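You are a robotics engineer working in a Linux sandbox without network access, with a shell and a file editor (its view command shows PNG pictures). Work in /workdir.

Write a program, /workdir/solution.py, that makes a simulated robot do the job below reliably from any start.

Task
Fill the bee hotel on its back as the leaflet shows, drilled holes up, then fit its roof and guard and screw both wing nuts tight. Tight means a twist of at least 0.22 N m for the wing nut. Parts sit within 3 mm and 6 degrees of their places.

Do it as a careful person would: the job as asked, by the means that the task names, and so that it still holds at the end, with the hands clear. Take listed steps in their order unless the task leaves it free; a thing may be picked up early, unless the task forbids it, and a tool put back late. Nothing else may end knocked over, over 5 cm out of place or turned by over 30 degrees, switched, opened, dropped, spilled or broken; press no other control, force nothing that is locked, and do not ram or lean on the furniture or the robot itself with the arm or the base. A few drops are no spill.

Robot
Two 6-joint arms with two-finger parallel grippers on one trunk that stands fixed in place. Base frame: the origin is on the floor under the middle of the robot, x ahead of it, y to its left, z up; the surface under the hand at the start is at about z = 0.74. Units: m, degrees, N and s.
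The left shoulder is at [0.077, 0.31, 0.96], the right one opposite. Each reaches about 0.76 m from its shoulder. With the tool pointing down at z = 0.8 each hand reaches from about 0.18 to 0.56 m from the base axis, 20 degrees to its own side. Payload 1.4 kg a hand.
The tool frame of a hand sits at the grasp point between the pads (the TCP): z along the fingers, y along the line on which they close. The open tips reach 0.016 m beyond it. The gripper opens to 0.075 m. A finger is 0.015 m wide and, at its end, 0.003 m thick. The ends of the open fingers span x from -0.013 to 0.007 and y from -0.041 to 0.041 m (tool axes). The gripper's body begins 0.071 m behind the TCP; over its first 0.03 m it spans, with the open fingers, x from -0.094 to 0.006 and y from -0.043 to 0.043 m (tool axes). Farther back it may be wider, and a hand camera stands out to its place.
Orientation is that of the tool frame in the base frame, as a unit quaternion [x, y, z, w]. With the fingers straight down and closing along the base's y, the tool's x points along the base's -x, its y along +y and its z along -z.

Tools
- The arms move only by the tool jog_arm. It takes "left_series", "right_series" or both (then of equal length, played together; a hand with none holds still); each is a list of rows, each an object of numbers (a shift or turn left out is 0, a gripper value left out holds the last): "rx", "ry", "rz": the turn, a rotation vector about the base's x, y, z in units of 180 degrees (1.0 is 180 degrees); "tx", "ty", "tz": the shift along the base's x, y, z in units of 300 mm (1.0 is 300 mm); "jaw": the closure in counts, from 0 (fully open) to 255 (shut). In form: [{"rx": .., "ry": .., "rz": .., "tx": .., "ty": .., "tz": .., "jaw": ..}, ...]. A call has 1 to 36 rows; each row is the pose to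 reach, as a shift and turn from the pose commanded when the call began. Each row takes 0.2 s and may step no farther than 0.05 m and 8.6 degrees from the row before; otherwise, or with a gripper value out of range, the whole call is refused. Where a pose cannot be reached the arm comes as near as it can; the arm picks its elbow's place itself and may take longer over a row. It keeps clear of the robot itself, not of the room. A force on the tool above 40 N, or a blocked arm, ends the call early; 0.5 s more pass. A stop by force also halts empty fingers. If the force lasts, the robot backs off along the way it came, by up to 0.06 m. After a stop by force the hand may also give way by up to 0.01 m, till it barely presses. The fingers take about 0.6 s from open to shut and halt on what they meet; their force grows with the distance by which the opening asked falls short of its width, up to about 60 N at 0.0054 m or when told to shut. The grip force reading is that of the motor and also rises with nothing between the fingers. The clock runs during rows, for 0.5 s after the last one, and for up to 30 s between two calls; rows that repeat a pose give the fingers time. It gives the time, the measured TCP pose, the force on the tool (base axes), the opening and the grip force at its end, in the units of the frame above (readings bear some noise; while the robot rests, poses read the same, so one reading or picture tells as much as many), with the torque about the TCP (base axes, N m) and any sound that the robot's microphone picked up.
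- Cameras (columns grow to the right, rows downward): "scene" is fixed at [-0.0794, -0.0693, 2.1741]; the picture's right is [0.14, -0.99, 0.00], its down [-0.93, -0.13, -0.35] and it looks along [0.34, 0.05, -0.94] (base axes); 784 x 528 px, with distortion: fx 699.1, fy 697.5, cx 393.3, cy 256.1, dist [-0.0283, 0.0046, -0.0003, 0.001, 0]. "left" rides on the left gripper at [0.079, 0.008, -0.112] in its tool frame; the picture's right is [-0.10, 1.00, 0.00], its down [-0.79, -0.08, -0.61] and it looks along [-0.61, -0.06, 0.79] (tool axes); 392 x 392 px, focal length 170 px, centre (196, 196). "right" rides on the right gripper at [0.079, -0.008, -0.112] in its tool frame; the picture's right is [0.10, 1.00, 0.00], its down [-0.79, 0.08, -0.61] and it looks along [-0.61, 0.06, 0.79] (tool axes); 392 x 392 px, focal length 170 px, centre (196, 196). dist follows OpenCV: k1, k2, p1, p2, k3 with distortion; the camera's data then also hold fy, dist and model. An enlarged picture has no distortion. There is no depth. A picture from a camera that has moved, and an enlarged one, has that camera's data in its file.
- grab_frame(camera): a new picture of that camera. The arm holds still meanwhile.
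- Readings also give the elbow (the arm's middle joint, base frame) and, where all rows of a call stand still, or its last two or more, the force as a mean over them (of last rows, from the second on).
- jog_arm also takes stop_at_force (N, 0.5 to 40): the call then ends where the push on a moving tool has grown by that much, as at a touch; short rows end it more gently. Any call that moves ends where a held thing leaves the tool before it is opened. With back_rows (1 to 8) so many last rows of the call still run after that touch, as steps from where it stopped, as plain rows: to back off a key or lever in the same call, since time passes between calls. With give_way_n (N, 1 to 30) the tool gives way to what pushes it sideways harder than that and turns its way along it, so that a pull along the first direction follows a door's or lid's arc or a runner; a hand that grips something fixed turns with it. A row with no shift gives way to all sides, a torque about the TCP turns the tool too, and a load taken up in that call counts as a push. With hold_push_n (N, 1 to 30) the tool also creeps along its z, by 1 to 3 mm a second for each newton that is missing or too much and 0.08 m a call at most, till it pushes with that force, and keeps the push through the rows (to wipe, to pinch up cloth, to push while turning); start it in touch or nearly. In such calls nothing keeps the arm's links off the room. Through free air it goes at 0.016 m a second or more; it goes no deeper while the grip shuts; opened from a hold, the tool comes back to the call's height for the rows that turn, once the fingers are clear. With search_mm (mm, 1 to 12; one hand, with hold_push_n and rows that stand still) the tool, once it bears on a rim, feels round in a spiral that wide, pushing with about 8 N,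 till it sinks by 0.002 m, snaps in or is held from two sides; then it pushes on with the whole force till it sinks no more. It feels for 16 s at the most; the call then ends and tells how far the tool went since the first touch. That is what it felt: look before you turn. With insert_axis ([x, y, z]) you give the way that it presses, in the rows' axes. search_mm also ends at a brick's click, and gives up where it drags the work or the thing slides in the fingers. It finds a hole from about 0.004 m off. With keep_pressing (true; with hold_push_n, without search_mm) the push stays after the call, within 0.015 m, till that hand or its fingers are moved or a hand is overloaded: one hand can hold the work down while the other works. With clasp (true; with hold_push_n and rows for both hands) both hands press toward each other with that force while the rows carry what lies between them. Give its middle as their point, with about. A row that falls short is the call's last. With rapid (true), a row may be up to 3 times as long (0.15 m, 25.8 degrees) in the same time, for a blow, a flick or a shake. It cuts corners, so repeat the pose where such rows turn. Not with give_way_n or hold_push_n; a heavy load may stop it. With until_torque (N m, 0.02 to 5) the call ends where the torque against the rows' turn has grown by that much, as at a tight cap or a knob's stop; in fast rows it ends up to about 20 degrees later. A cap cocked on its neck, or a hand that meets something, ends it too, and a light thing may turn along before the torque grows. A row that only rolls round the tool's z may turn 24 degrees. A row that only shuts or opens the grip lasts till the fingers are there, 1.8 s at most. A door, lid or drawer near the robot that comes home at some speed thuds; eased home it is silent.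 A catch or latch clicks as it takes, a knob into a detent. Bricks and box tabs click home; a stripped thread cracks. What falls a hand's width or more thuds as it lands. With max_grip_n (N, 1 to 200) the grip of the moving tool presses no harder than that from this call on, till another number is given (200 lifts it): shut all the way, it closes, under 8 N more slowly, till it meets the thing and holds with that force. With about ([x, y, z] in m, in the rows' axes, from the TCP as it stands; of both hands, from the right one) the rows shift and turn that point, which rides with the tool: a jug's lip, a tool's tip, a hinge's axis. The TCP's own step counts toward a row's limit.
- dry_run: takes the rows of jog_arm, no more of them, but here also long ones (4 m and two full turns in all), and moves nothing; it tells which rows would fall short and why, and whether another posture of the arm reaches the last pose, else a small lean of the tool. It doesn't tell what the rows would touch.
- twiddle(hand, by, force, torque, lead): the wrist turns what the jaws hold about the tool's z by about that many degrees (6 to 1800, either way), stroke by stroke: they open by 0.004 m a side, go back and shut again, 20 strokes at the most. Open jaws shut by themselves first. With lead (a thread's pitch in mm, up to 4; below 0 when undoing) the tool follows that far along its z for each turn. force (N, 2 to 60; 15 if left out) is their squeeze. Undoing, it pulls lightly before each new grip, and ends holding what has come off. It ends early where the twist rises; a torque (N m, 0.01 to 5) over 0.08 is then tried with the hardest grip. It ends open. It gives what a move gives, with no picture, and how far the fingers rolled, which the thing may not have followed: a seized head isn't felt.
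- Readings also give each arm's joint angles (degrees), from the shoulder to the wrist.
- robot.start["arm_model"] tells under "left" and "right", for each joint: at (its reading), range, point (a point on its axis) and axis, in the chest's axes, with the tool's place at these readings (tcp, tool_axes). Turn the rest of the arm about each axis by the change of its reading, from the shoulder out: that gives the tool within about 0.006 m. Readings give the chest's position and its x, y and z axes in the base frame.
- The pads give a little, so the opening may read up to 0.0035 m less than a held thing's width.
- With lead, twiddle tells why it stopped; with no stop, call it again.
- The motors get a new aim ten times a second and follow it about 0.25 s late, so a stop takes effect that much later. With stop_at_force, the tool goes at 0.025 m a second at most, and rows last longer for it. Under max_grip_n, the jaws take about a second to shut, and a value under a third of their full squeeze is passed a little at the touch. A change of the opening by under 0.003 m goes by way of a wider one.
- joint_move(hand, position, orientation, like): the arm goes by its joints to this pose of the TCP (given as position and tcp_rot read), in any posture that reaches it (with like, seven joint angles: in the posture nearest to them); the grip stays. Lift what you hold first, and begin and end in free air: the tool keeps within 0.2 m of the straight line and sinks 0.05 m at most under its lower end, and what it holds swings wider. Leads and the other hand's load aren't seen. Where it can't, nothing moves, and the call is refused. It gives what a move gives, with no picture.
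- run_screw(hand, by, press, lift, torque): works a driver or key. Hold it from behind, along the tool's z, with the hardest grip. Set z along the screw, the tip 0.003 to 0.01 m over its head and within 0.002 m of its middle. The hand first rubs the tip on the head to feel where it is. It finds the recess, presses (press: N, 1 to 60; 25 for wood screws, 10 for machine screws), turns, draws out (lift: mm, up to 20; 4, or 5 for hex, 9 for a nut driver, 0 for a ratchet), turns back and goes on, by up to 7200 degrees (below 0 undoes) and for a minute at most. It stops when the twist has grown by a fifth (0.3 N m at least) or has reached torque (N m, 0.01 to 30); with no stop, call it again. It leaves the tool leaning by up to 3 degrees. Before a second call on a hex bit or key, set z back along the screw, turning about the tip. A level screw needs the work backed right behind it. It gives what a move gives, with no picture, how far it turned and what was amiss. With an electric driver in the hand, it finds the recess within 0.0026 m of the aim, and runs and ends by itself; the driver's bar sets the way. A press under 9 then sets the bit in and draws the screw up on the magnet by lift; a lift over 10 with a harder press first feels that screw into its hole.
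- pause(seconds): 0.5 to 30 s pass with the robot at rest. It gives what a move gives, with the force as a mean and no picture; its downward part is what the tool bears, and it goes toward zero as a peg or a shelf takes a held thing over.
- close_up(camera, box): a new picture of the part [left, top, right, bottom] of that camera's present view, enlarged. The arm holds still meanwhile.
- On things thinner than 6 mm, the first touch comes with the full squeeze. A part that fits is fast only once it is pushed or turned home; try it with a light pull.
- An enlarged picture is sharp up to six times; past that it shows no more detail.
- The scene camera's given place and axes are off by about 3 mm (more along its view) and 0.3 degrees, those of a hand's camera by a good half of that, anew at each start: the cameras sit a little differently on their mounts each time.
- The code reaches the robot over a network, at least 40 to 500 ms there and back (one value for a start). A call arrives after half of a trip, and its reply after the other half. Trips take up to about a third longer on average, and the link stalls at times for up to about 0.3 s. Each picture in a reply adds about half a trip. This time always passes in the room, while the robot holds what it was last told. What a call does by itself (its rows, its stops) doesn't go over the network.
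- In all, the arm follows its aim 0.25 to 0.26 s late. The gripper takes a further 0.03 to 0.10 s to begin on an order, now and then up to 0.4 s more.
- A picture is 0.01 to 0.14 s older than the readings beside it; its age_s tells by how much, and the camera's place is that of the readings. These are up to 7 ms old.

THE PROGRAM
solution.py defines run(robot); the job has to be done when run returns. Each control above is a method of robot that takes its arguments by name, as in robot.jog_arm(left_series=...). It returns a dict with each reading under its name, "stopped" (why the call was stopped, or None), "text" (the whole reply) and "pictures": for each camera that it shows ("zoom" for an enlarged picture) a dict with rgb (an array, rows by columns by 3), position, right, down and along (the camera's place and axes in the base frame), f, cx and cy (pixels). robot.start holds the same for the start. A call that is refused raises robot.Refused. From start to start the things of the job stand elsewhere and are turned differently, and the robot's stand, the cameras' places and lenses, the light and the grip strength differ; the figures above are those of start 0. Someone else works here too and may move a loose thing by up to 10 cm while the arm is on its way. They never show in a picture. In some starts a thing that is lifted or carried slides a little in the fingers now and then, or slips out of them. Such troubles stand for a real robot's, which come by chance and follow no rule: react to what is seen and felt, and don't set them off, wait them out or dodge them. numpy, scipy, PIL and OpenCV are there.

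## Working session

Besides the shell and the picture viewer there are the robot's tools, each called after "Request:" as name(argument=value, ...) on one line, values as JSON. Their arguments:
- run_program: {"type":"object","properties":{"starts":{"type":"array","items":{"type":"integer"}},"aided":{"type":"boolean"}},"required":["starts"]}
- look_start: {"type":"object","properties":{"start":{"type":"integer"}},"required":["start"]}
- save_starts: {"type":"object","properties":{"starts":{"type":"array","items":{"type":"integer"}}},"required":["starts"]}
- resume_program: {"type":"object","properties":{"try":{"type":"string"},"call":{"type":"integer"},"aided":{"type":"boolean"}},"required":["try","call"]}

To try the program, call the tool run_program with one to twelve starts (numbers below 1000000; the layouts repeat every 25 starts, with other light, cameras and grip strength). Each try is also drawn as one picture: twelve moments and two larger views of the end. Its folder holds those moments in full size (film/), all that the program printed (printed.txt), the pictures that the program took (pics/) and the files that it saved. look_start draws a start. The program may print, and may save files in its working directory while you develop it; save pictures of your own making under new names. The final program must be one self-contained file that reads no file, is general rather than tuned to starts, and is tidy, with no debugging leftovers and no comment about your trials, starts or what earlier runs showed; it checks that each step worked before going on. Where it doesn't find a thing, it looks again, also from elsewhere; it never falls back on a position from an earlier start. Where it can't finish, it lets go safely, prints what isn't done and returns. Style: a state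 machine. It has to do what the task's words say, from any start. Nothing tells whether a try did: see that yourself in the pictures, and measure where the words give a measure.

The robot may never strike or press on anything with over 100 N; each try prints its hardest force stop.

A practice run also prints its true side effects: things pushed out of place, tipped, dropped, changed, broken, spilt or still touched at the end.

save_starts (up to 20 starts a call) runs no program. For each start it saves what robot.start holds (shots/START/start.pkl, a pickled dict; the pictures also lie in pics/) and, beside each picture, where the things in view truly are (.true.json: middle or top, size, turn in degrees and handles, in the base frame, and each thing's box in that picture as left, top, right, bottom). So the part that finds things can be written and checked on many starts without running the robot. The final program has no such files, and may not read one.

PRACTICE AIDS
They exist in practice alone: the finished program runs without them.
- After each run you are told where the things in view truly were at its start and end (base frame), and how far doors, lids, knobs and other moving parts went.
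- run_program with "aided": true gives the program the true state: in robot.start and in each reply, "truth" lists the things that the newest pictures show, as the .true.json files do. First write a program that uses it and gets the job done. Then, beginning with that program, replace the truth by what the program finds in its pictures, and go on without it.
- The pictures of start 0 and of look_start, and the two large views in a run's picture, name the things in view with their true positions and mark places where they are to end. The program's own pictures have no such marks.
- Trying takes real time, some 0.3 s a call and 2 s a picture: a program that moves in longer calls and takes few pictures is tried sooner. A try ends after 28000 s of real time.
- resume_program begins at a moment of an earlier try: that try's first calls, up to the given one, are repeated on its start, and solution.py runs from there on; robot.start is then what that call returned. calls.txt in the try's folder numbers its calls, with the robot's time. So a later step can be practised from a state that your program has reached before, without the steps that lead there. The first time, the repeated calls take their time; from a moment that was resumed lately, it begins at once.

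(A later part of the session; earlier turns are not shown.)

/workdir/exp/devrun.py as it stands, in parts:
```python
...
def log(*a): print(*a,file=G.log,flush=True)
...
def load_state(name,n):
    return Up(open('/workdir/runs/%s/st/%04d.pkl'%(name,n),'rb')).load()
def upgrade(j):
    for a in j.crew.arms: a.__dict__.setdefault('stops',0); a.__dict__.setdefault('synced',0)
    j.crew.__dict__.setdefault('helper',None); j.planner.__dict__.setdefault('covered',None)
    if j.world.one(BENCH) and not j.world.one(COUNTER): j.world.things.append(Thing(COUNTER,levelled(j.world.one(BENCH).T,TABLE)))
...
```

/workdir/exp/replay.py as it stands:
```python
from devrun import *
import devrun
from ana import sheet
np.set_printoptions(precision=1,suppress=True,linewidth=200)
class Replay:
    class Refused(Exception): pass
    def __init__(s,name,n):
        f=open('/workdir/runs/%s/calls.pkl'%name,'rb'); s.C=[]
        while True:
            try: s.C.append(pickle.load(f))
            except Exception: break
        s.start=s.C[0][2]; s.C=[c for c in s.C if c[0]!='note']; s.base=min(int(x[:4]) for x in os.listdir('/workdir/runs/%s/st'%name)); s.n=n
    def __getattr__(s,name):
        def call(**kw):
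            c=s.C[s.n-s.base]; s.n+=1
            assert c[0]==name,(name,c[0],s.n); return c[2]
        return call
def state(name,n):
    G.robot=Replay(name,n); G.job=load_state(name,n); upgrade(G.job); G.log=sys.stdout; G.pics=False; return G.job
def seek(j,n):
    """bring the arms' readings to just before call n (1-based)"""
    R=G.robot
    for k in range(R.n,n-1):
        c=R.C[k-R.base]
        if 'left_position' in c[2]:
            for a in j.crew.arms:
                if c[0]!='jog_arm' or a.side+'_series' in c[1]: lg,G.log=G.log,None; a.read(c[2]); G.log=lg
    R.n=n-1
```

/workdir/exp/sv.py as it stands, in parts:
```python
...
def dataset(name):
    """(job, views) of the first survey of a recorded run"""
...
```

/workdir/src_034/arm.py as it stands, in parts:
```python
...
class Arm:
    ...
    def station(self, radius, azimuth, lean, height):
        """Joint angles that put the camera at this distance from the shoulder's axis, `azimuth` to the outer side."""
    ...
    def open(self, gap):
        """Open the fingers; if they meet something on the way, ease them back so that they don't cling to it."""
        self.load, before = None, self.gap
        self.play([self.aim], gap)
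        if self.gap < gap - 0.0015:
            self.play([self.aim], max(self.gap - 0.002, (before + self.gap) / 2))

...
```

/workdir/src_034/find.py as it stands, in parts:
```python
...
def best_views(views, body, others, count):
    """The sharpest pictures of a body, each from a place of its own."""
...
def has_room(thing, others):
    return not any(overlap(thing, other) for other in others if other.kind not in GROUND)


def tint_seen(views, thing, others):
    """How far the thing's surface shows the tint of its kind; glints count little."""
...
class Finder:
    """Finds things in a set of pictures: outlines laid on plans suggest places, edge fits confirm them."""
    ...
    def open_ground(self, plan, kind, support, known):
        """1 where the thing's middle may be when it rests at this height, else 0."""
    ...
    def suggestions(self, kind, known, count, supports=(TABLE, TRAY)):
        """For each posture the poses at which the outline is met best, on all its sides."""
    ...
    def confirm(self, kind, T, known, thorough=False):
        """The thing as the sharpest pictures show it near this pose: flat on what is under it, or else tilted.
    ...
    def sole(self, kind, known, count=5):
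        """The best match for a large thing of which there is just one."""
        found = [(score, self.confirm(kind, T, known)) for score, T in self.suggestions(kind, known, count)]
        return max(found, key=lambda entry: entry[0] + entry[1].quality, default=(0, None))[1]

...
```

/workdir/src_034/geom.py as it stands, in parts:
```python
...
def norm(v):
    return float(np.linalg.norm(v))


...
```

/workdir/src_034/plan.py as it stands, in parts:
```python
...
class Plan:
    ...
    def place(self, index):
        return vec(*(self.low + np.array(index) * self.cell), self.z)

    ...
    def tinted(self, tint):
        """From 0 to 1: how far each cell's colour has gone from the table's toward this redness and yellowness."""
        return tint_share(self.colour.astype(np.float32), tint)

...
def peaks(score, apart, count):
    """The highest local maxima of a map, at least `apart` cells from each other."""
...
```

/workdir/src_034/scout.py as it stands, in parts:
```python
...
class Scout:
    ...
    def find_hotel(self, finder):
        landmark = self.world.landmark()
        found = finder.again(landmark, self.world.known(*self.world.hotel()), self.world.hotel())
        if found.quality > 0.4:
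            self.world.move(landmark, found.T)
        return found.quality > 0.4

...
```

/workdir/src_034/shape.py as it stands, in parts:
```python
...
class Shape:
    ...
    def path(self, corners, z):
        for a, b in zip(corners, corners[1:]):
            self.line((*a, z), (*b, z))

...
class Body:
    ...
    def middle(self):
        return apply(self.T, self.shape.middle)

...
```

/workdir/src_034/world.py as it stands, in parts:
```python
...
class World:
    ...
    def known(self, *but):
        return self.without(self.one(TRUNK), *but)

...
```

```bash
cd /workdir/exp; cat devrun.py; cat ../src/plan.py | head -90; ls ../v/*.pkl | tr '\n' ' '
```

```text
# development wrapper: logs, overlays, state pickles, resume
import os; os.environ['OMP_NUM_THREADS']='1'; os.environ['OPENBLAS_NUM_THREADS']='1'
import sys; sys.path[:0]=['/workdir/src','/workdir/exp']
import pickle,time,glob,fcntl,traceback,functools
import job as J, scout as S, handle as H, kinds as K, arm as A, find as F, planner as P, fit as FT
from job import *
from rec import Rec,calls
cv2.setNumThreads(1); np.set_printoptions(precision=1,suppress=True,linewidth=200)
KINDS={k.name:k for k in vars(K).values() if isinstance(k,Kind)}
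OBJ={('kind',n):k for n,k in KINDS.items()}; OBJ.update({('shape',n):k.shape for n,k in KINDS.items()}); OBJ.update({('place',i):p for i,p in enumerate(PLACES)})
IDS={id(o):k for k,o in OBJ.items()}
class Pk(pickle.Pickler):
    def persistent_id(s,o): return ('robot',0) if o is G.robot else IDS.get(id(o))
class Up(pickle.Unpickler):
    def persistent_load(s,k): return G.robot if k[0]=='robot' else OBJ[tuple(k)]
class G: robot=None; log=None; job=None; view=None; base=0; pics=True; fits=[]
def mm(d): return np.round(d*np.repeat([1000,57.3],3),1)
def log(*a): print(*a,file=G.log,flush=True)
def clock(): return max(a.reply['clock'] for a in G.job.crew.arms)
def ncall(): return G.base+G.robot.n
def draw(v,bodies,others=(),scale=1.5,col=(0,255,255)):
    im=cv2.resize(v.rgb,None,fx=scale,fy=scale,interpolation=cv2.INTER_CUBIC)
    for b in bodies:
        try: Pt,_,_=visible_edges(v,b,[o for o in others if o is not b])
        except Exception: continue
        for u in v.project(apply(b.T,Pt)): cv2.circle(im,(int((u[0]+.5)*scale*16-8),int((u[1]+.5)*scale*16-8)),12,col,-1,cv2.LINE_AA,4)
    return im
def snap(tag,v,bodies,others=()):
    if G.pics: cv2.imwrite('ov/%04d_%s.jpg'%(ncall(),tag),draw(v,bodies,others)[...,::-1],[1,88])
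def where(t): return '%s (%.3f %.3f %.3f) yaw %.0f tilt %.0f'%(t.kind.name,*t.middle,heading(t.T[:,0]),angle_between(t.T[:3,2],Z))
def wrap_(cls,name):
    def deco(f):
        orig=getattr(cls,name); setattr(cls,name,lambda *a,**k:f(orig,*a,**k))
    return deco
@wrap_(Arm,'view')
def _(o,s,d): G.view=o(s,d); return G.view
def _fit(*a,**k): f=FT.fit_edges(*a,**k); G.fits.append(f); G.fits=G.fits[-80:]; return f
S.fit_edges=_fit
@wrap_(Scout,'glance')
def _(o,s,arm,t):
    T=t.T; r=o(s,arm,t); f=G.fits[-1]; log('    glance',ncall(),'q%.2f'%f.quality,mm(difference(f.T,T))); snap('glance',G.view,[f],s.world.solids(t)); return r
@wrap_(Scout,'hotel_in')
def _(o,s,*a): f=o(s,*a); G.fits.append(f); return f
@wrap_(Scout,'see_hotel')
def _(o,s,arm):
    t=s.world.landmark(); T=t.T; r=o(s,arm); f=G.fits[-1]; G.hotel='hotel %d q%.2f %s'%(ncall(),f.quality,mm(difference(f.T,T)))
    if not arm.load or not r: log('    '+G.hotel)
    snap('hotel',G.view,[f],s.world.solids(t)+arm.held()); return r
@wrap_(Scout,'see_load')
def _(o,s,arm,beside=()):
    T=arm.load.gripped; G.fits=[]; r=o(s,arm,beside); b=arm.held()[0]; rel=G.job.release; e=''; ff=min(G.fits,key=lambda f:norm(difference(f.T,b.T)))
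    for v in beside: snap('side',v,[b],s.world.solids()+[arm.body])
    if rel is not None and rel.place:
        c=s.world.one(CASE).T; foot=b.middle-b.T[:3,2]*np.sign(b.T[2,2])*b.shape.half[2]; want=apply(rel.place.T,b.shape.middle*(1,1,0))
        e='foot %s'%((apply(inv(c),foot)-want)*1000)
    log('   ',getattr(G,'hotel',''),'%s q%.2f'%('both' if beside else 'load',ff.quality),mm(difference(arm.load.T,T)),'SLID' if r else '',e); G.hotel=''; snap('load',G.view,[b],s.world.solids()); return r
@wrap_(Scout,'side_views')
def _(o,s,arm):
    n=ncall(); G.fits=[]; r=o(s,arm); c=s.world.landmark()
    if G.fits: f=G.fits[-1]; log('    side q%.2f'%f.quality,mm(difference(f.T,c.T)),'across %.2f'%abs(unit(G.view.eye-arm.T[:3,3])@arm.T[:3,1]))
    else: log('    side NONE')
    return r
@wrap_(Scout,'see_part')
def _(o,s,v,t,*a):
    f=o(s,v,t,*a); log('    part',ncall(),'q%.2f'%f.quality,mm(difference(f.T,t.T))); snap('part',G.view,[f],s.world.solids(t)); return f
@wrap_(Scout,'see_hooked')
def _(o,s,vs,t):
    f=o(s,vs,t); log('    hooked',ncall(),'q%.2f'%f.quality,mm(difference(f.T,t.T))); G.hooked=(vs,f); return f
@wrap_(Finder,'again')
def _(o,s,t,*a):
    f=o(s,t,*a); log('    again',ncall(),'q%.2f'%f.quality,len(s.views),mm(np.r_[f.middle-t.middle,difference(f.T,t.T)[3:]]))
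    for k,v in enumerate(s.views[:3] if len(s.views)<9 else []): snap('again%d'%k,v,[f])
    return f
@wrap_(Scout,'add')
def _(o,s,finder,w,*a):
    before=list(s.world.things); t0=time.process_time(); o(s,finder,w,*a)
    log('    found',', '.join('%s(%.3f %.3f t%.0f q%.2f)'%(t.kind.name.split()[-1],*t.middle[:2],angle_between(t.T[:3,2],Z),t.quality) for t in s.world.things if t not in before or t.kind in FIXED[2:] and len(finder.views)>9),'missing',{k.name:n for k,n in s.world.missing(w).items()},'%.0fs'%(time.process_time()-t0))
    if G.pics:
        p=finder.plan(TRAY+.03); im=np.clip((p.colour.astype(np.float32)**2-.02)*300,0,255).astype(np.uint8)
        for t in s.world.known():
            for u in ((apply(t.T,t.shape.points)[:,:2]-p.low)/p.cell).astype(int): cv2.circle(im,(int(u[1]),int(u[0])),0,(0,255,255))
        cv2.imwrite('ov/%04d_plan.jpg'%ncall(),im[::-1,::-1,::-1])
_cal=S.calibrate
def cal(f):
    r=_cal(f)
    if len({x.arm for x in f})>1: log('    calib',r[1],*[(a.side,a.offsets,a.shift*1000) for a in G.job.crew.arms])
    return r
S.calibrate=cal
@wrap_(Job,'plan')
def _(o,s,things):
    t0=time.process_time(); t=o(s,things)
    if t is None: log('    plan NONE')
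    elif s.state is State.INSPECT or t.thing is not s.thing:
        rel=t.release; log('    plan',t.arm.side[0],where(t.thing),'r%.2f lean %.0f skew %.0f gap %.0f ->'%(norm((t.thing.middle-ARM_BASE[t.arm.side])[:2]),lean_of(t.T),math.degrees(norm(difference(t.hand,t.grip.T)[3:])),t.gap*1e3),'place' if rel.place else 'spot (%.2f %.2f) yaw %.0f tilt %.0f'%(*rel.T[:2,3],heading(rel.T[:,0]),angle_between(rel.T[:3,2],Z)),'lean %.0f cost %.1f %.1fs'%(lean_of(rel.T@t.grip.T),t.cost,time.process_time()-t0))
    return t
@wrap_(Handler,'grasp')
def _(o,s,t):
    e=mm(difference(t.arm.T,t.T))
    try: o(s,t)
    finally: log('    grasp',ncall(),e,'gap %.1f of %.1f'%(t.arm.gap*1e3,t.grip.width*1e3),'sag',t.arm.sag)
@wrap_(Handler,'lower')
def _(o,s,arm,place,line,top,goal):
    G.trace=[]; G.line=(line,goal)
    try: r=o(s,arm,place,line,top,goal)
    finally: G.line=None
    log('    lower',ncall(),'goal %.0f'%(goal*1e3),'ok' if r else 'STUCK',' '.join(G.trace)); return r
G.line=None
for nm in ('glide','wiggle'):
    def mk(nm):
        def f(o,s,*a,**k):
            o(s,*a,**k)
            if G.line:
                line,goal=G.line; c=G.job.world.one(CASE).T; b=s.load.thing.shape; pt=np.r_[b.middle[:2],b.middle[2]-b.half[2]*np.sign((s.T@s.load.T)[2,2])]
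                d=c[:3,:3].T@(apply(s.T@s.load.T,pt)-apply(line(goal)@s.load.T,pt))*1000; G.trace.append('%s(%.1f %.1f %.0f)'%('w' if nm=='wiggle' else '',d[0],d[1],d[2]+goal*1000))
        return f
    wrap_(Arm,nm)(mk(nm))
@wrap_(Handler,'centre')
def _(o,s,log_,off): log('    centre',ncall(),off*1000); o(s,log_,off); log('    centred',ncall())
_nestle=Handler.nestle
def nestle(arm,T,side):
    if G.line: G.trace.append('N%+d'%side)
    _nestle(arm,T,side)
    if G.line: G.trace.append('[%.0f]'%((arm.T-G.line[0](0))[2,3]*1000))
Handler.nestle=staticmethod(nestle)
@wrap_(Arm,'jump')
def _(o,s,q): T=s.T; o(s,q); log('    jump',ncall(),s.side,mm(difference(s.T,T)) if s.stops or ncall()>3 else '')
@wrap_(Handler,'tighten')
def _(o,s,arm):
    q=arm.q[5]; n=ncall(); G.tw=[]; r=o(s,arm); log('    tighten',n,r,'q6 %.0f -> %.0f'%(q,arm.q[5]),' '.join(G.tw)); G.tw=None; return r
G.tw=None
@wrap_(Arm,'push')
def _(o,s,f,t=0.0):
    o(s,f,t)
    if G.tw is not None and t: G.tw.append('%.2f'%(MIRROR[s.side]*(s.aim-s.sag-s.q)[5]*STIFFNESS[5]))
@wrap_(Arm,'read')
def _(o,s,r):
    o(s,r)
    if G.log and r is not G.robot.start:
        for l in r['text'].split('\n'):
            if any(w in l for w in ('sound','heard','stopped','out of reach')): log('      !',ncall(),l[:170])
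@wrap_(Job,'setback')
def _(o,s,t): log('  SETBACK',ncall(),type(t).__name__,t); return o(s,t)
@wrap_(Finder,'sole')
def _(o,s,*a): hold_lock(s); return o(s,*a)
G.lock=None
def hold_lock(finder):
    if len(finder.views)>9 and G.lock is None: G.lock=open('/tmp/lock%d'%(os.getpid()%2),'w'); fcntl.flock(G.lock,fcntl.LOCK_EX)
class Stop(Exception): pass
def load_state(name,n):
    return Up(open('/workdir/runs/%s/st/%04d.pkl'%(name,n),'rb')).load()
def upgrade(j):
    for a in j.crew.arms: a.__dict__.setdefault('stops',0); a.__dict__.setdefault('synced',0)
    j.crew.__dict__.setdefault('helper',None); j.planner.__dict__.setdefault('covered',None)
    if j.world.one(BENCH) and not j.world.one(COUNTER): j.world.things.append(Thing(COUNTER,levelled(j.world.one(BENCH).T,TABLE)))
def main(robot,resume=None,stop=None,edit=None):
    G.robot=Rec(robot); G.log=open('log.txt','w'); os.makedirs('ov',exist_ok=True); os.makedirs('st',exist_ok=True)
    if resume: G.job=load_state(*resume); G.base=resume[1]; upgrade(G.job)
    else: G.job=Job(G.robot)
    if edit: edit(G.job)
    last=[None]
    def enter(name):
        def f(o,s):
            if G.lock: G.lock.close(); G.lock=None
            if last[0]!=ncall(): last[0]=ncall(); Pk(open('st/%04d.pkl'%ncall(),'wb')).dump(s)
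            if name!='choose' or True: log('%s %d t%.0f cpu%.0f #%d'%(name.upper(),ncall(),clock(),time.process_time(),len(PLACES)-len(s.places)))
            if stop and stop(s) or os.path.exists('/workdir/STOP') or os.path.exists('STOP'): raise Stop
            return o(s)
        return f
    for st in State:
        if st is not State.END: wrap_(Job,st.name.lower())(enter(st.name.lower()))
    try: G.job.run()
    except Stop: print('stopped')
    except Exception: log(traceback.format_exc()); print(traceback.format_exc()[-500:])
from fit import *


def tint_share(tone, tint):
    r, g, b = np.moveaxis(np.log(tone + 0.01), -1, 0)
    along, across = (r - g) * tint[0] + (g - b) * tint[1], (r - g) * tint[1] - (g - b) * tint[0]
    return np.clip((1.4 * along - 0.7 * np.abs(across)) / np.dot(tint, tint) - 0.1, 0, 1)


class Plan:
    """Pictures laid on one level and averaged, as if seen from straight above; rows run along x, columns along y.

    What shows the other bodies is left out."""

    def __init__(self, views, z, low, high, cell, others=()):
        self.z, self.low, self.cell = z, np.array(low, float), cell
        self.x, self.y = np.meshgrid(*(np.arange(a, b, cell) for a, b in zip(low, high)), indexing="ij", copy=False)
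        weight, colour, edges = (np.zeros((*self.x.shape, layers), np.float32) for layers in (1, 3, 2))
        for view in views:
            self.add(view, others, weight, colour, edges)
        self.colour = (colour / (weight + 1e-6) * (weight > 0.01)).astype(np.float16)
        self.edges = (edges / (weight + 0.02)).astype(np.float16)

    def add(self, view, others, total, colour, edges):
        rough = np.stack([self.x[::8, ::8], self.y[::8, ::8], np.full_like(self.x[::8, ::8], self.z)], -1)
        uv = view.project(rough)
        near = np.linalg.norm(rough - view.eye, axis=2) < 2.2 * (view.eye[2] - self.z)
        rows, columns = np.nonzero(near & (uv > 0).all(2) & (uv < view.size).all(2))
        if not len(rows):
            return
        part = tuple(slice(max(8 * k.min() - 8, 0), 8 * k.max() + 8) for k in (rows, columns))
        sight = (np.stack([self.x[part], self.y[part], np.full_like(self.x[part], self.z)], -1) - view.eye).astype(np.float32)
        local = cv2.transform(sight, view.T[:3, :3].T)
        depth = np.maximum(local[..., 2], 0.03)
        uv = (view.f * local[..., :2] / depth[..., None] + view.centre).astype(np.float32)
        steep = -sight[..., 2] / np.sqrt(cv2.transform(sight * sight, np.ones((1, 3))))
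        weight = cv2.erode(cv2.remap(view.free(others), uv, None, cv2.INTER_LINEAR), np.ones((3, 3)))
        weight *= steep ** 3 / (0.5 + (depth / (view.f * self.cell)) ** 2)
        tone = cv2.remap(view.tone, uv, None, cv2.INTER_LINEAR, borderMode=cv2.BORDER_REPLICATE)
        dx, dy = (cv2.Sobel(tone, cv2.CV_32F, *order, scale=0.25) for order in ((0, 1), (1, 0)))
        xx, yy, xy = (cv2.transform(a * b, np.ones((1, 3))) for a, b in ((dx, dx), (dy, dy), (dx, dy)))
        total[part] += weight[..., None]
        colour[part] += weight[..., None] * tone
        edges[part] += cv2.merge([xx - yy, 2 * xy]) * (weight / (xx + yy + 0.12 ** 2))[..., None]

    def place(self, index):
        return vec(*(self.low + np.array(index) * self.cell), self.z)

    def blank(self, score, body):
        """Rule out the cells under a body."""
        cells = ((body.corners[:, :2] - self.low) / self.cell)[:, ::-1].astype(np.int32)
        cv2.fillConvexPoly(score, cv2.convexHull(cells), 0.0)

    def tinted(self, tint):
        """From 0 to 1: how far each cell's colour has gone from the table's toward this redness and yellowness."""
        return tint_share(self.colour.astype(np.float32), tint)

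    def detail(self):
        """How much each cell's neighbourhood changes in every direction; lines, grain and shadows count little."""
        colour = self.colour.astype(np.float32)
        shown = cv2.erode(colour.any(2).astype(np.float32), np.ones((5, 5)))
        colour += 2 * (colour - colour.mean(2, keepdims=True))
        dx, dy = (cv2.Sobel(colour, cv2.CV_32F, *order) for order in ((0, 1), (1, 0)))
        xx, yy, xy = (cv2.GaussianBlur((a * b).sum(2) * shown, (0, 0), 0.006 / self.cell) for a, b in ((dx, dx), (dy, dy), (dx, dy)))
        return np.sqrt(np.maximum(xx + yy - np.hypot(xx - yy, 2 * xy), 0))

    def along(self, degrees):
        """For each cell, how clearly an edge runs through it in this direction."""
        a = math.radians(2 * degrees)
        return cv2.transform(self.edges.astype(np.float32), -vec([math.cos(a), math.sin(a)]))

    def mean_over(self, layers, offsets):
        """For each cell, the mean of what the layers hold, each at its own offset from the cell."""
        total = np.zeros(self.x.shape, np.float32)
        for layer, steps in zip(layers, np.round(offsets[:, :2] / self.cell).astype(int)):
            to, come = (tuple(slice(max(0, way * k), max(0, n + min(0, way * k))) for k, n in zip(steps, total.shape))
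                        for way in (-1, 1))
            total[to] += layer[come]
        return total / len(offsets)


def peaks(score, apart, count):
    """The highest local maxima of a map, at least `apart` cells from each other."""
    score, found = score.copy(), []
    for _ in range(count):
        i, j = np.unravel_index(np.argmax(score), score.shape)
        found.append((float(score[i, j]), (i, j)))
        cv2.circle(score, (int(j), int(i)), int(apart), -9.0, -1)
    return found
../v/Cs.pkl ../v/Cs2.pkl ../v/Cs3.pkl ../v/big_0.pkl ../v/big_10.pkl ../v/big_26.pkl ../v/big_30.pkl ../v/big_33.pkl ../v/big_36.pkl ../v/big_4.pkl ../v/big_52.pkl ../v/big_56.pkl ../v/big_59.pkl ../v/big_7.pkl ../v/big_78.pkl ../v/cal_0.pkl ../v/cal_10.pkl ../v/cal_26.pkl ../v/cal_30.pkl ../v/cal_33.pkl ../v/cal_36.pkl ../v/cal_4.pkl ../v/cal_52.pkl ../v/cal_56.pkl ../v/cal_59.pkl ../v/cal_7.pkl ../v/cal_78.pkl ../v/cock_032_start104.pkl ../v/cock_032_start40.pkl ../v/found_0.pkl ../v/found_10.pkl ../v/found_26.pkl ../v/found_30.pkl ../v/found_33.pkl ../v/found_36.pkl ../v/found_4.pkl ../v/found_52.pkl ../v/found_56.pkl ../v/found_59.pkl ../v/found_7.pkl ../v/found_78.pkl ../v/j3.pkl ../v/loads.pkl ../v/sight.pkl ../v/state.pkl ../v/state2.pkl ../v/state3.pkl ../v/survey_0.pkl ../v/survey_10.pkl ../v/survey_26.pkl ../v/survey_30.pkl ../v/survey_33.pkl ../v/survey_36.pkl ../v/survey_4.pkl ../v/survey_52.pkl ../v/survey_56.pkl ../v/survey_59.pkl ../v/survey_7.pkl ../v/survey_78.pkl ../v/sv_027_start0.pkl ../v/sv_027_start10.pkl ../v/sv_027_start26.pkl ../v/sv_027_start30.pkl ../v/sv_027_start33.pkl ../v/sv_027_start36.pkl ../v/sv_027_start52.pkl ../v/sv_027_start56.pkl ../v/sv_027_start59.pkl ../v/sv_027_start7.pkl ../v/sv_027_start78.pkl ../v/sv_031_start13.pkl ../v/sv_031_start15.pkl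 ../v/sv_031_start20.pkl ../v/sv_032_start107.pkl ../v/sv_034_start129.pkl ../v/sv_034_start65.pkl ../v/w_027_start0.pkl ../v/w_027_start10.pkl ../v/w_027_start26.pkl ../v/w_027_start30.pkl ../v/w_027_start33.pkl ../v/w_027_start36.pkl ../v/w_027_start52.pkl ../v/w_027_start56.pkl ../v/w_027_start59.pkl ../v/w_027_start7.pkl ../v/w_027_start78.pkl 
```

```bash
cd /workdir/exp; cat > t80.py <<'E'
from replay import *
import glob
for name in sorted(os.listdir('/workdir/runs')):
    if not name.startswith(('034','031')) or not os.path.isdir('/workdir/runs/%s/st'%name): continue
    n=min(int(l.split()[1]) for l in open('/workdir/runs/%s/log.txt'%name) if l.startswith('SURVEY'))
    j=load_state(name,n); upgrade(j)
    out=[]
    for a in j.crew.arms:
        out.append('%s off %s far q2 %s mid q2 %.0f'%(a.side[0],a.offsets,np.array([a.station(*s)[2] for s in SURVEY_STATIONS[-3:]]),a.station(*SURVEY_STATIONS[5])[2]))
    print(name,int(name.split('start')[1])%25,' | '.join(out))
E
python t80.py
```

```text
031_start12 12 l off [ 0.5  0.2 -0.6 -5.3  2.2 -0.7] far q2 [30.4 31.4 37.3] mid q2 55 | r off [-0.1  0.   0.1 -0.7  0.3  0.9] far q2 [49.8 49.5 49.4] mid q2 64
031_start13 13 l off [-0.5 -0.1  0.5 -0.5 -0.9 -2.3] far q2 [50.6 51.  51.3] mid q2 65 | r off [-0.5  0.3 -0.2  1.9  0.8  0.2] far q2 [53.5 54.4 54.6] mid q2 68
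031_start14 14 l off [-0.   0.2  0.2 -2.3  2.4 -1.3] far q2 [44.6 46.6 49.4] mid q2 63 | r off [-0.6  0.2 -0.1  3.3 -0.2  1.3] far q2 [57.4 57.6 56.3] mid q2 70
031_start15 15 l off [-0.5  0.5 -0.  -0.9  0.2  0.2] far q2 [47.6 47.9 48.7] mid q2 63 | r off [-0.9  0.2 -0.8 -7.9 -2.  -1.3] far q2 [31.9 30.8 37.1] mid q2 48
031_start16 16 l off [ 0.8  0.3 -0.   3.3  3.3 -2.6] far q2 [55.1 56.2 56.1] mid q2 69 | r off [ 0.1  0.2  0.3 -0.8  1.5 -1.6] far q2 [50.4 50.9 51.6] mid q2 65
031_start17 17 l off [ 0.   0.1 -0.3 -2.   1.1 -1.9] far q2 [43.5 44.4 46.5] mid q2 61 | r off [-0.3  0.   0.1  1.1 -0.1 -0.1] far q2 [53.1 53.1 52.5] mid q2 66
031_start18 18 l off [-0.6  0.2 -0.2 -2.  -0.6  4.6] far q2 [44.6 43.4 43.6] mid q2 60 | r off [-0.6  0.   0.6  2.4  0.   0.8] far q2 [57.1 57.4 56.5] mid q2 69
031_start19 19 l off [-0.5  0.2  0.4  2.3 -0.8 -3.9] far q2 [55.9 56.4 55.7] mid q2 69 | r off [ 0.1  0.2  0.  -3.3  2.1 -1.9] far q2 [41.5 43.  46.2] mid q2 60
031_start20 20 l off [-0.   0.   0.6 -0.2  1.2  1.5] far q2 [52.1 52.1 52. ] mid q2 66 | r off [-0.1  0.5 -0.1  3.5  0.6 -0.4] far q2 [57.6 57.8 56.5] mid q2 70
031_start21 21 l off [-0.8  0.2  0.1  1.2 -1.3  2.4] far q2 [53.9 53.4 52.3] mid q2 66 | r off [-0.6  0.1  0.3 -1.7  0.7  2. ] far q2 [46.4 47.1 48.4] mid q2 63
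031_start22 22 l off [-0.5 -0.  -0.  -1.9 -0.9 -1.3] far q2 [45.6 45.3 46.1] mid q2 61 | r off [-0.6  0.1  0.4 -0.9 -0.9 -1.3] far q2 [49.4 49.4 49.6] mid q2 64
031_start23 23 l off [-0.3  0.2  0.3  0.6  0.1 -3. ] far q2 [50.8 51.4 51.7] mid q2 65 | r off [-0.6 -0.1  0.4  1.2 -1.1  0.7] far q2 [55.1 54.7 53.6] mid q2 67
034_start125 0 l off [-0.1  0.3 -0.  -1.6  1.  -0.9] far q2 [46.2 47.  48.6] mid q2 63 | r off [-0.6  0.2 -0.1 -4.4 -0.5 -3.5] far q2 [37.6 38.6 42.2] mid q2 58
034_start128 3 l off [-0.2  0.2  0.3 -1.8  1.2 -1.3] far q2 [46.4 47.5 49.1] mid q2 63 | r off [ 0.   0.4 -0.1  3.5  0.9  1.9] far q2 [58.  58.  56.6] mid q2 70
034_start129 4 l off [-0.6  0.2 -0.1 -5.2 -0.  -2.3] far q2 [35.9 36.9 41.2] mid q2 57 | r off [-0.3  0.2 -0.1  1.9  1.2 -1.1] far q2 [53.4 54.4 54.6] mid q2 68
034_start133 8 l off [-0.6  0.   0.1 -1.5 -0.2 -0.2] far q2 [46.1 46.8 48.1] mid q2 62 | r off [-0.8 -0.2  0.6  0.  -1.6 -0.6] far q2 [52.1 52.1 51.8] mid q2 66
034_start136 11 l off [ 0.3  0.2  0.5 -1.5  3.6 -2.2] far q2 [46.6 48.7 51.2] mid q2 64 | r off [-0.2 -0.   0.3 -0.9  0.9  0.9] far q2 [50.3 50.4 50.7] mid q2 65
034_start155 5 l off [-0.8  0.3 -0.1  2.8 -1.4 -0.4] far q2 [55.7 55.4 54.2] mid q2 68 | r off [-1.3  0.4  0.2 -0.8 -3.1  1.6] far q2 [50.6 49.4 48.5] mid q2 64
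034_start156 6 l off [-0.2  0.1  0.1 -1.4  0.2 -1.7] far q2 [46.5 47.  48.1] mid q2 63 | r off [-0.3  0.3 -0.3 -3.   0.4 -0.8] far q2 [43.2 43.8 46. ] mid q2 61
034_start159 9 l off [-0.4  0.3  0.4 -1.4  0.1  1.4] far q2 [48.  48.  48.4] mid q2 63 | r off [-0.3 -0.2  0.2  2.3 -1.1  1.8] far q2 [56.3 55.4 53.5] mid q2 68
034_start160 10 l off [ 0.   0.3 -0.   2.2  1.7 -1.4] far q2 [55.3 56.  55.8] mid q2 69 | r off [-0.4 -0.   0.4 -2.5  0.6 -1.9] far q2 [44.8 45.5 47.1] mid q2 62
034_start63 13 l off [-0.6  0.1  0.3 -0.4 -0.8 -2.5] far q2 [49.8 50.1 50.5] mid q2 65 | r off [-0.3  0.2 -0.1  1.8  0.8  0. ] far q2 [54.1 54.8 54.7] mid q2 68
034_start65 15 l off [-0.4  0.3 -0.  -0.9  0.1  0.2] far q2 [48.3 48.4 49.2] mid q2 64 | r off [-1.1  0.2 -0.9 -7.8 -1.8 -1.5] far q2 [29.7 29.6 36.9] mid q2 48
034_start95 20 l off [-0.1 -0.   0.6 -0.2  1.3  1.6] far q2 [52.5 52.7 52.7] mid q2 66 | r off [-0.2  0.4 -0.2  3.6  0.6 -0.6] far q2 [57.2 57.5 56.4] mid q2 70
```

```bash
cd /workdir/exp; cat > t81.py <<'E'
from sv import *
def go(name):
    j,views=dataset(name); G.log=None
    world=j.world; finder=Finder(views); j.scout.find_hotel(finder)
    for k in (BENCH,LEAFLET,BOARD): world.things.append(finder.sole(k,world.known()))
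    line=name
    for kind in (GUARD,ROOF):
        c=[(s,finder.confirm(kind,T,world.known())) for s,T in finder.suggestions(kind,world.known(),8)]
        c.sort(key=lambda e:-(e[0]+e[1].quality)); solid=[x for x in world.known() if x.kind not in GROUND]
        best=c[0][1]; others=[t for s,t in c if norm(t.middle-best.middle)>0.05][:2]
        line+=' | %s '%kind.name+' '.join('q%.2f t%.2f%s'%(t.quality,tint_seen(best_views(views,t,solid,4),t,solid),'' if has_room(t,solid) else ' X') for t in [best]+others)
        if kind is ROOF:
            plan=finder.plan(TRAY+0.04); m=cv2.GaussianBlur(plan.tinted(kind.tint),(0,0),0.03/finder.cell)
            g=np.maximum(*(finder.open_ground(plan,kind,s,world.known()) for s in (TABLE,TRAY)))
            s,at=peaks(m*g,10,1)[0]; line+=' blob %.2f %s roof %s'%(s,plan.place(at)[:2]*1000,best.middle[:2]*1000)
        world.things.append(best)
    print(line,flush=True)
for n in sys.argv[1:]: go(n)
E
(python t81.py 027_start0 027_start10 027_start26 027_start30 027_start33 027_start36 027_start52 027_start56 > /tmp/a1 2>&1 &  python t81.py 027_start59 027_start7 027_start78 031_start13 031_start15 031_start20 032_start107 034_start129 034_start65 > /tmp/a2 2>&1; wait); cat /tmp/a1 /tmp/a2
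```

```text
    again 0 q0.81 60 [ 0.2  0.5 -0.3  0.   0.1  0. ]
027_start0 | guard q0.77 t0.31 q0.29 t0.33 | roof q0.79 t0.31 q0.30 t0.52 X blob 0.31 [255.5 590.5] roof [ 566.  -284.2]
    again 0 q0.88 60 [-1.6 -0.  -1.5 -0.   0.2  0. ]
027_start10 | guard q0.87 t0.41 q0.39 t0.46 | roof q0.87 t0.27 q0.44 t0.57 blob 0.36 [257. 637.] roof [ 607.8 -351.2]
    again 0 q0.91 60 [-0.6 -0.7 -0.2 -0.  -0.  -0. ]
027_start26 | guard q0.90 t0.41 q0.40 t0.27 q0.36 t0.35 | roof q0.92 t0.71 q0.29 t0.18 X q0.25 t0.27 X blob 0.57 [ 548. -308.] roof [ 592.4 -325.5]
    again 0 q0.87 60 [-1.1  0.5 -0.6  0.1  0.1 -0.1]
027_start30 | guard q0.89 t0.40 | roof q0.42 t0.29 q0.34 t0.42 X q0.34 t0.47 X blob 0.37 [260.  635.5] roof [ 640.7 -328.3]
    again 0 q0.92 60 [-0.2 -0.4 -0.4  0.   0.1  0. ]
027_start33 | guard q0.85 t0.34 q0.42 t0.34 | roof q0.82 t0.58 q0.27 t0.31 q0.23 t0.26 blob 0.51 [ 648.5 -272. ] roof [ 661.  -303.3]
    again 0 q0.85 60 [-1.   0.9 -0.4  0.1  0.3  0.1]
027_start36 | guard q0.91 t0.37 | roof q0.74 t0.77 q0.27 t0.45 q0.27 t0.59 blob 0.57 [ 540.5 -441.5] roof [ 558.7 -418.2]
    again 0 q0.92 60 [-0.2  0.2 -0.8  0.   0.2 -0. ]
027_start52 | guard q0.89 t0.39 | roof q0.86 t0.40 q0.24 t0.26 q0.22 t0.28 blob 0.38 [261.5 688. ] roof [ 536.  -432.1]
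    again 0 q0.90 60 [ 0.   0.2 -0.4  0.   0.   0. ]
027_start56 | guard q0.84 t0.36 q0.37 t0.31 | roof q0.89 t0.22 q0.39 t0.42 q0.25 t0.10 blob 0.30 [ 548.  -576.5] roof [ 538.3 -508.3]
    again 0 q0.87 60 [-0.9  1.3 -0.9  0.2  0.3  0.1]
027_start59 | guard q0.88 t0.45 q0.30 t0.37 | roof q0.91 t0.24 blob 0.40 [ 672.5 -345.5] roof [ 606.7 -383.1]
    again 0 q0.86 60 [-0.9  0.2 -0.4  0.1  0.1  0. ]
027_start7 | guard q0.90 t0.40 | roof q0.89 t0.41 q0.37 t0.33 q0.36 t0.31 blob 0.36 [215.  257.5] roof [ 576.3 -443.4]
    again 0 q0.90 60 [ 0.  -0.2 -0.7  0.2  0.   0. ]
027_start78 | guard q0.86 t0.30 | roof q0.88 t0.42 q0.38 t0.28 blob 0.38 [257. 637.] roof [ 614.3 -409.8]
    again 0 q0.91 66 [ 0.2 -0.  -0.5  0.1 -0.  -0. ]
031_start13 | guard q0.93 t0.36 | roof q0.72 t0.43 q0.45 t0.43 q0.31 t0.31 X blob 0.37 [ 755.  -288.5] roof [ 674.1 -315.1]
    again 0 q0.88 66 [-0.4  1.1 -0.1  0.  -0.2  0. ]
031_start15 | guard q0.91 t0.34 q0.42 t0.20 q0.30 t0.30 | roof q0.74 t0.68 q0.26 t0.33 q0.22 t0.50 blob 0.49 [ 537.5 -486.5] roof [ 554.4 -466.2]
    again 0 q0.88 66 [-0.7 -0.5 -0.4 -0.1  0.2 -0. ]
031_start20 | guard q0.77 t0.38 | roof q0.84 t0.35 q0.27 t0.19 X q0.25 t0.14 blob 0.33 [200.  683.5] roof [ 626.3 -276.8]
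    again 0 q0.89 66 [-0.9 -0.  -0.   0.   0.   0. ]
032_start107 | guard q0.94 t0.32 | roof q0.90 t0.37 blob 0.24 [ 351.5 -216.5] roof [ 577.2 -445.2]
    again 0 q0.90 66 [-1.5  0.1 -0.8 -0.1  0.1 -0. ]
034_start129 | guard q0.85 t0.38 q0.37 t0.30 q0.32 t0.38 | roof q0.88 t0.24 q0.32 t0.43 q0.30 t0.44 blob 0.36 [264.5 695.5] roof [ 575.2 -364.2]
    again 0 q0.87 66 [-0.5  1.  -0.  -0.1 -0.1 -0. ]
034_start65 | guard q0.58 t0.22 q0.33 t0.25 q0.29 t0.30 | roof q0.44 t0.26 X q0.29 t0.27 X q0.18 t0.40 X blob 0.34 [ 566. -416.] roof [ 216.6 -420.2]
```

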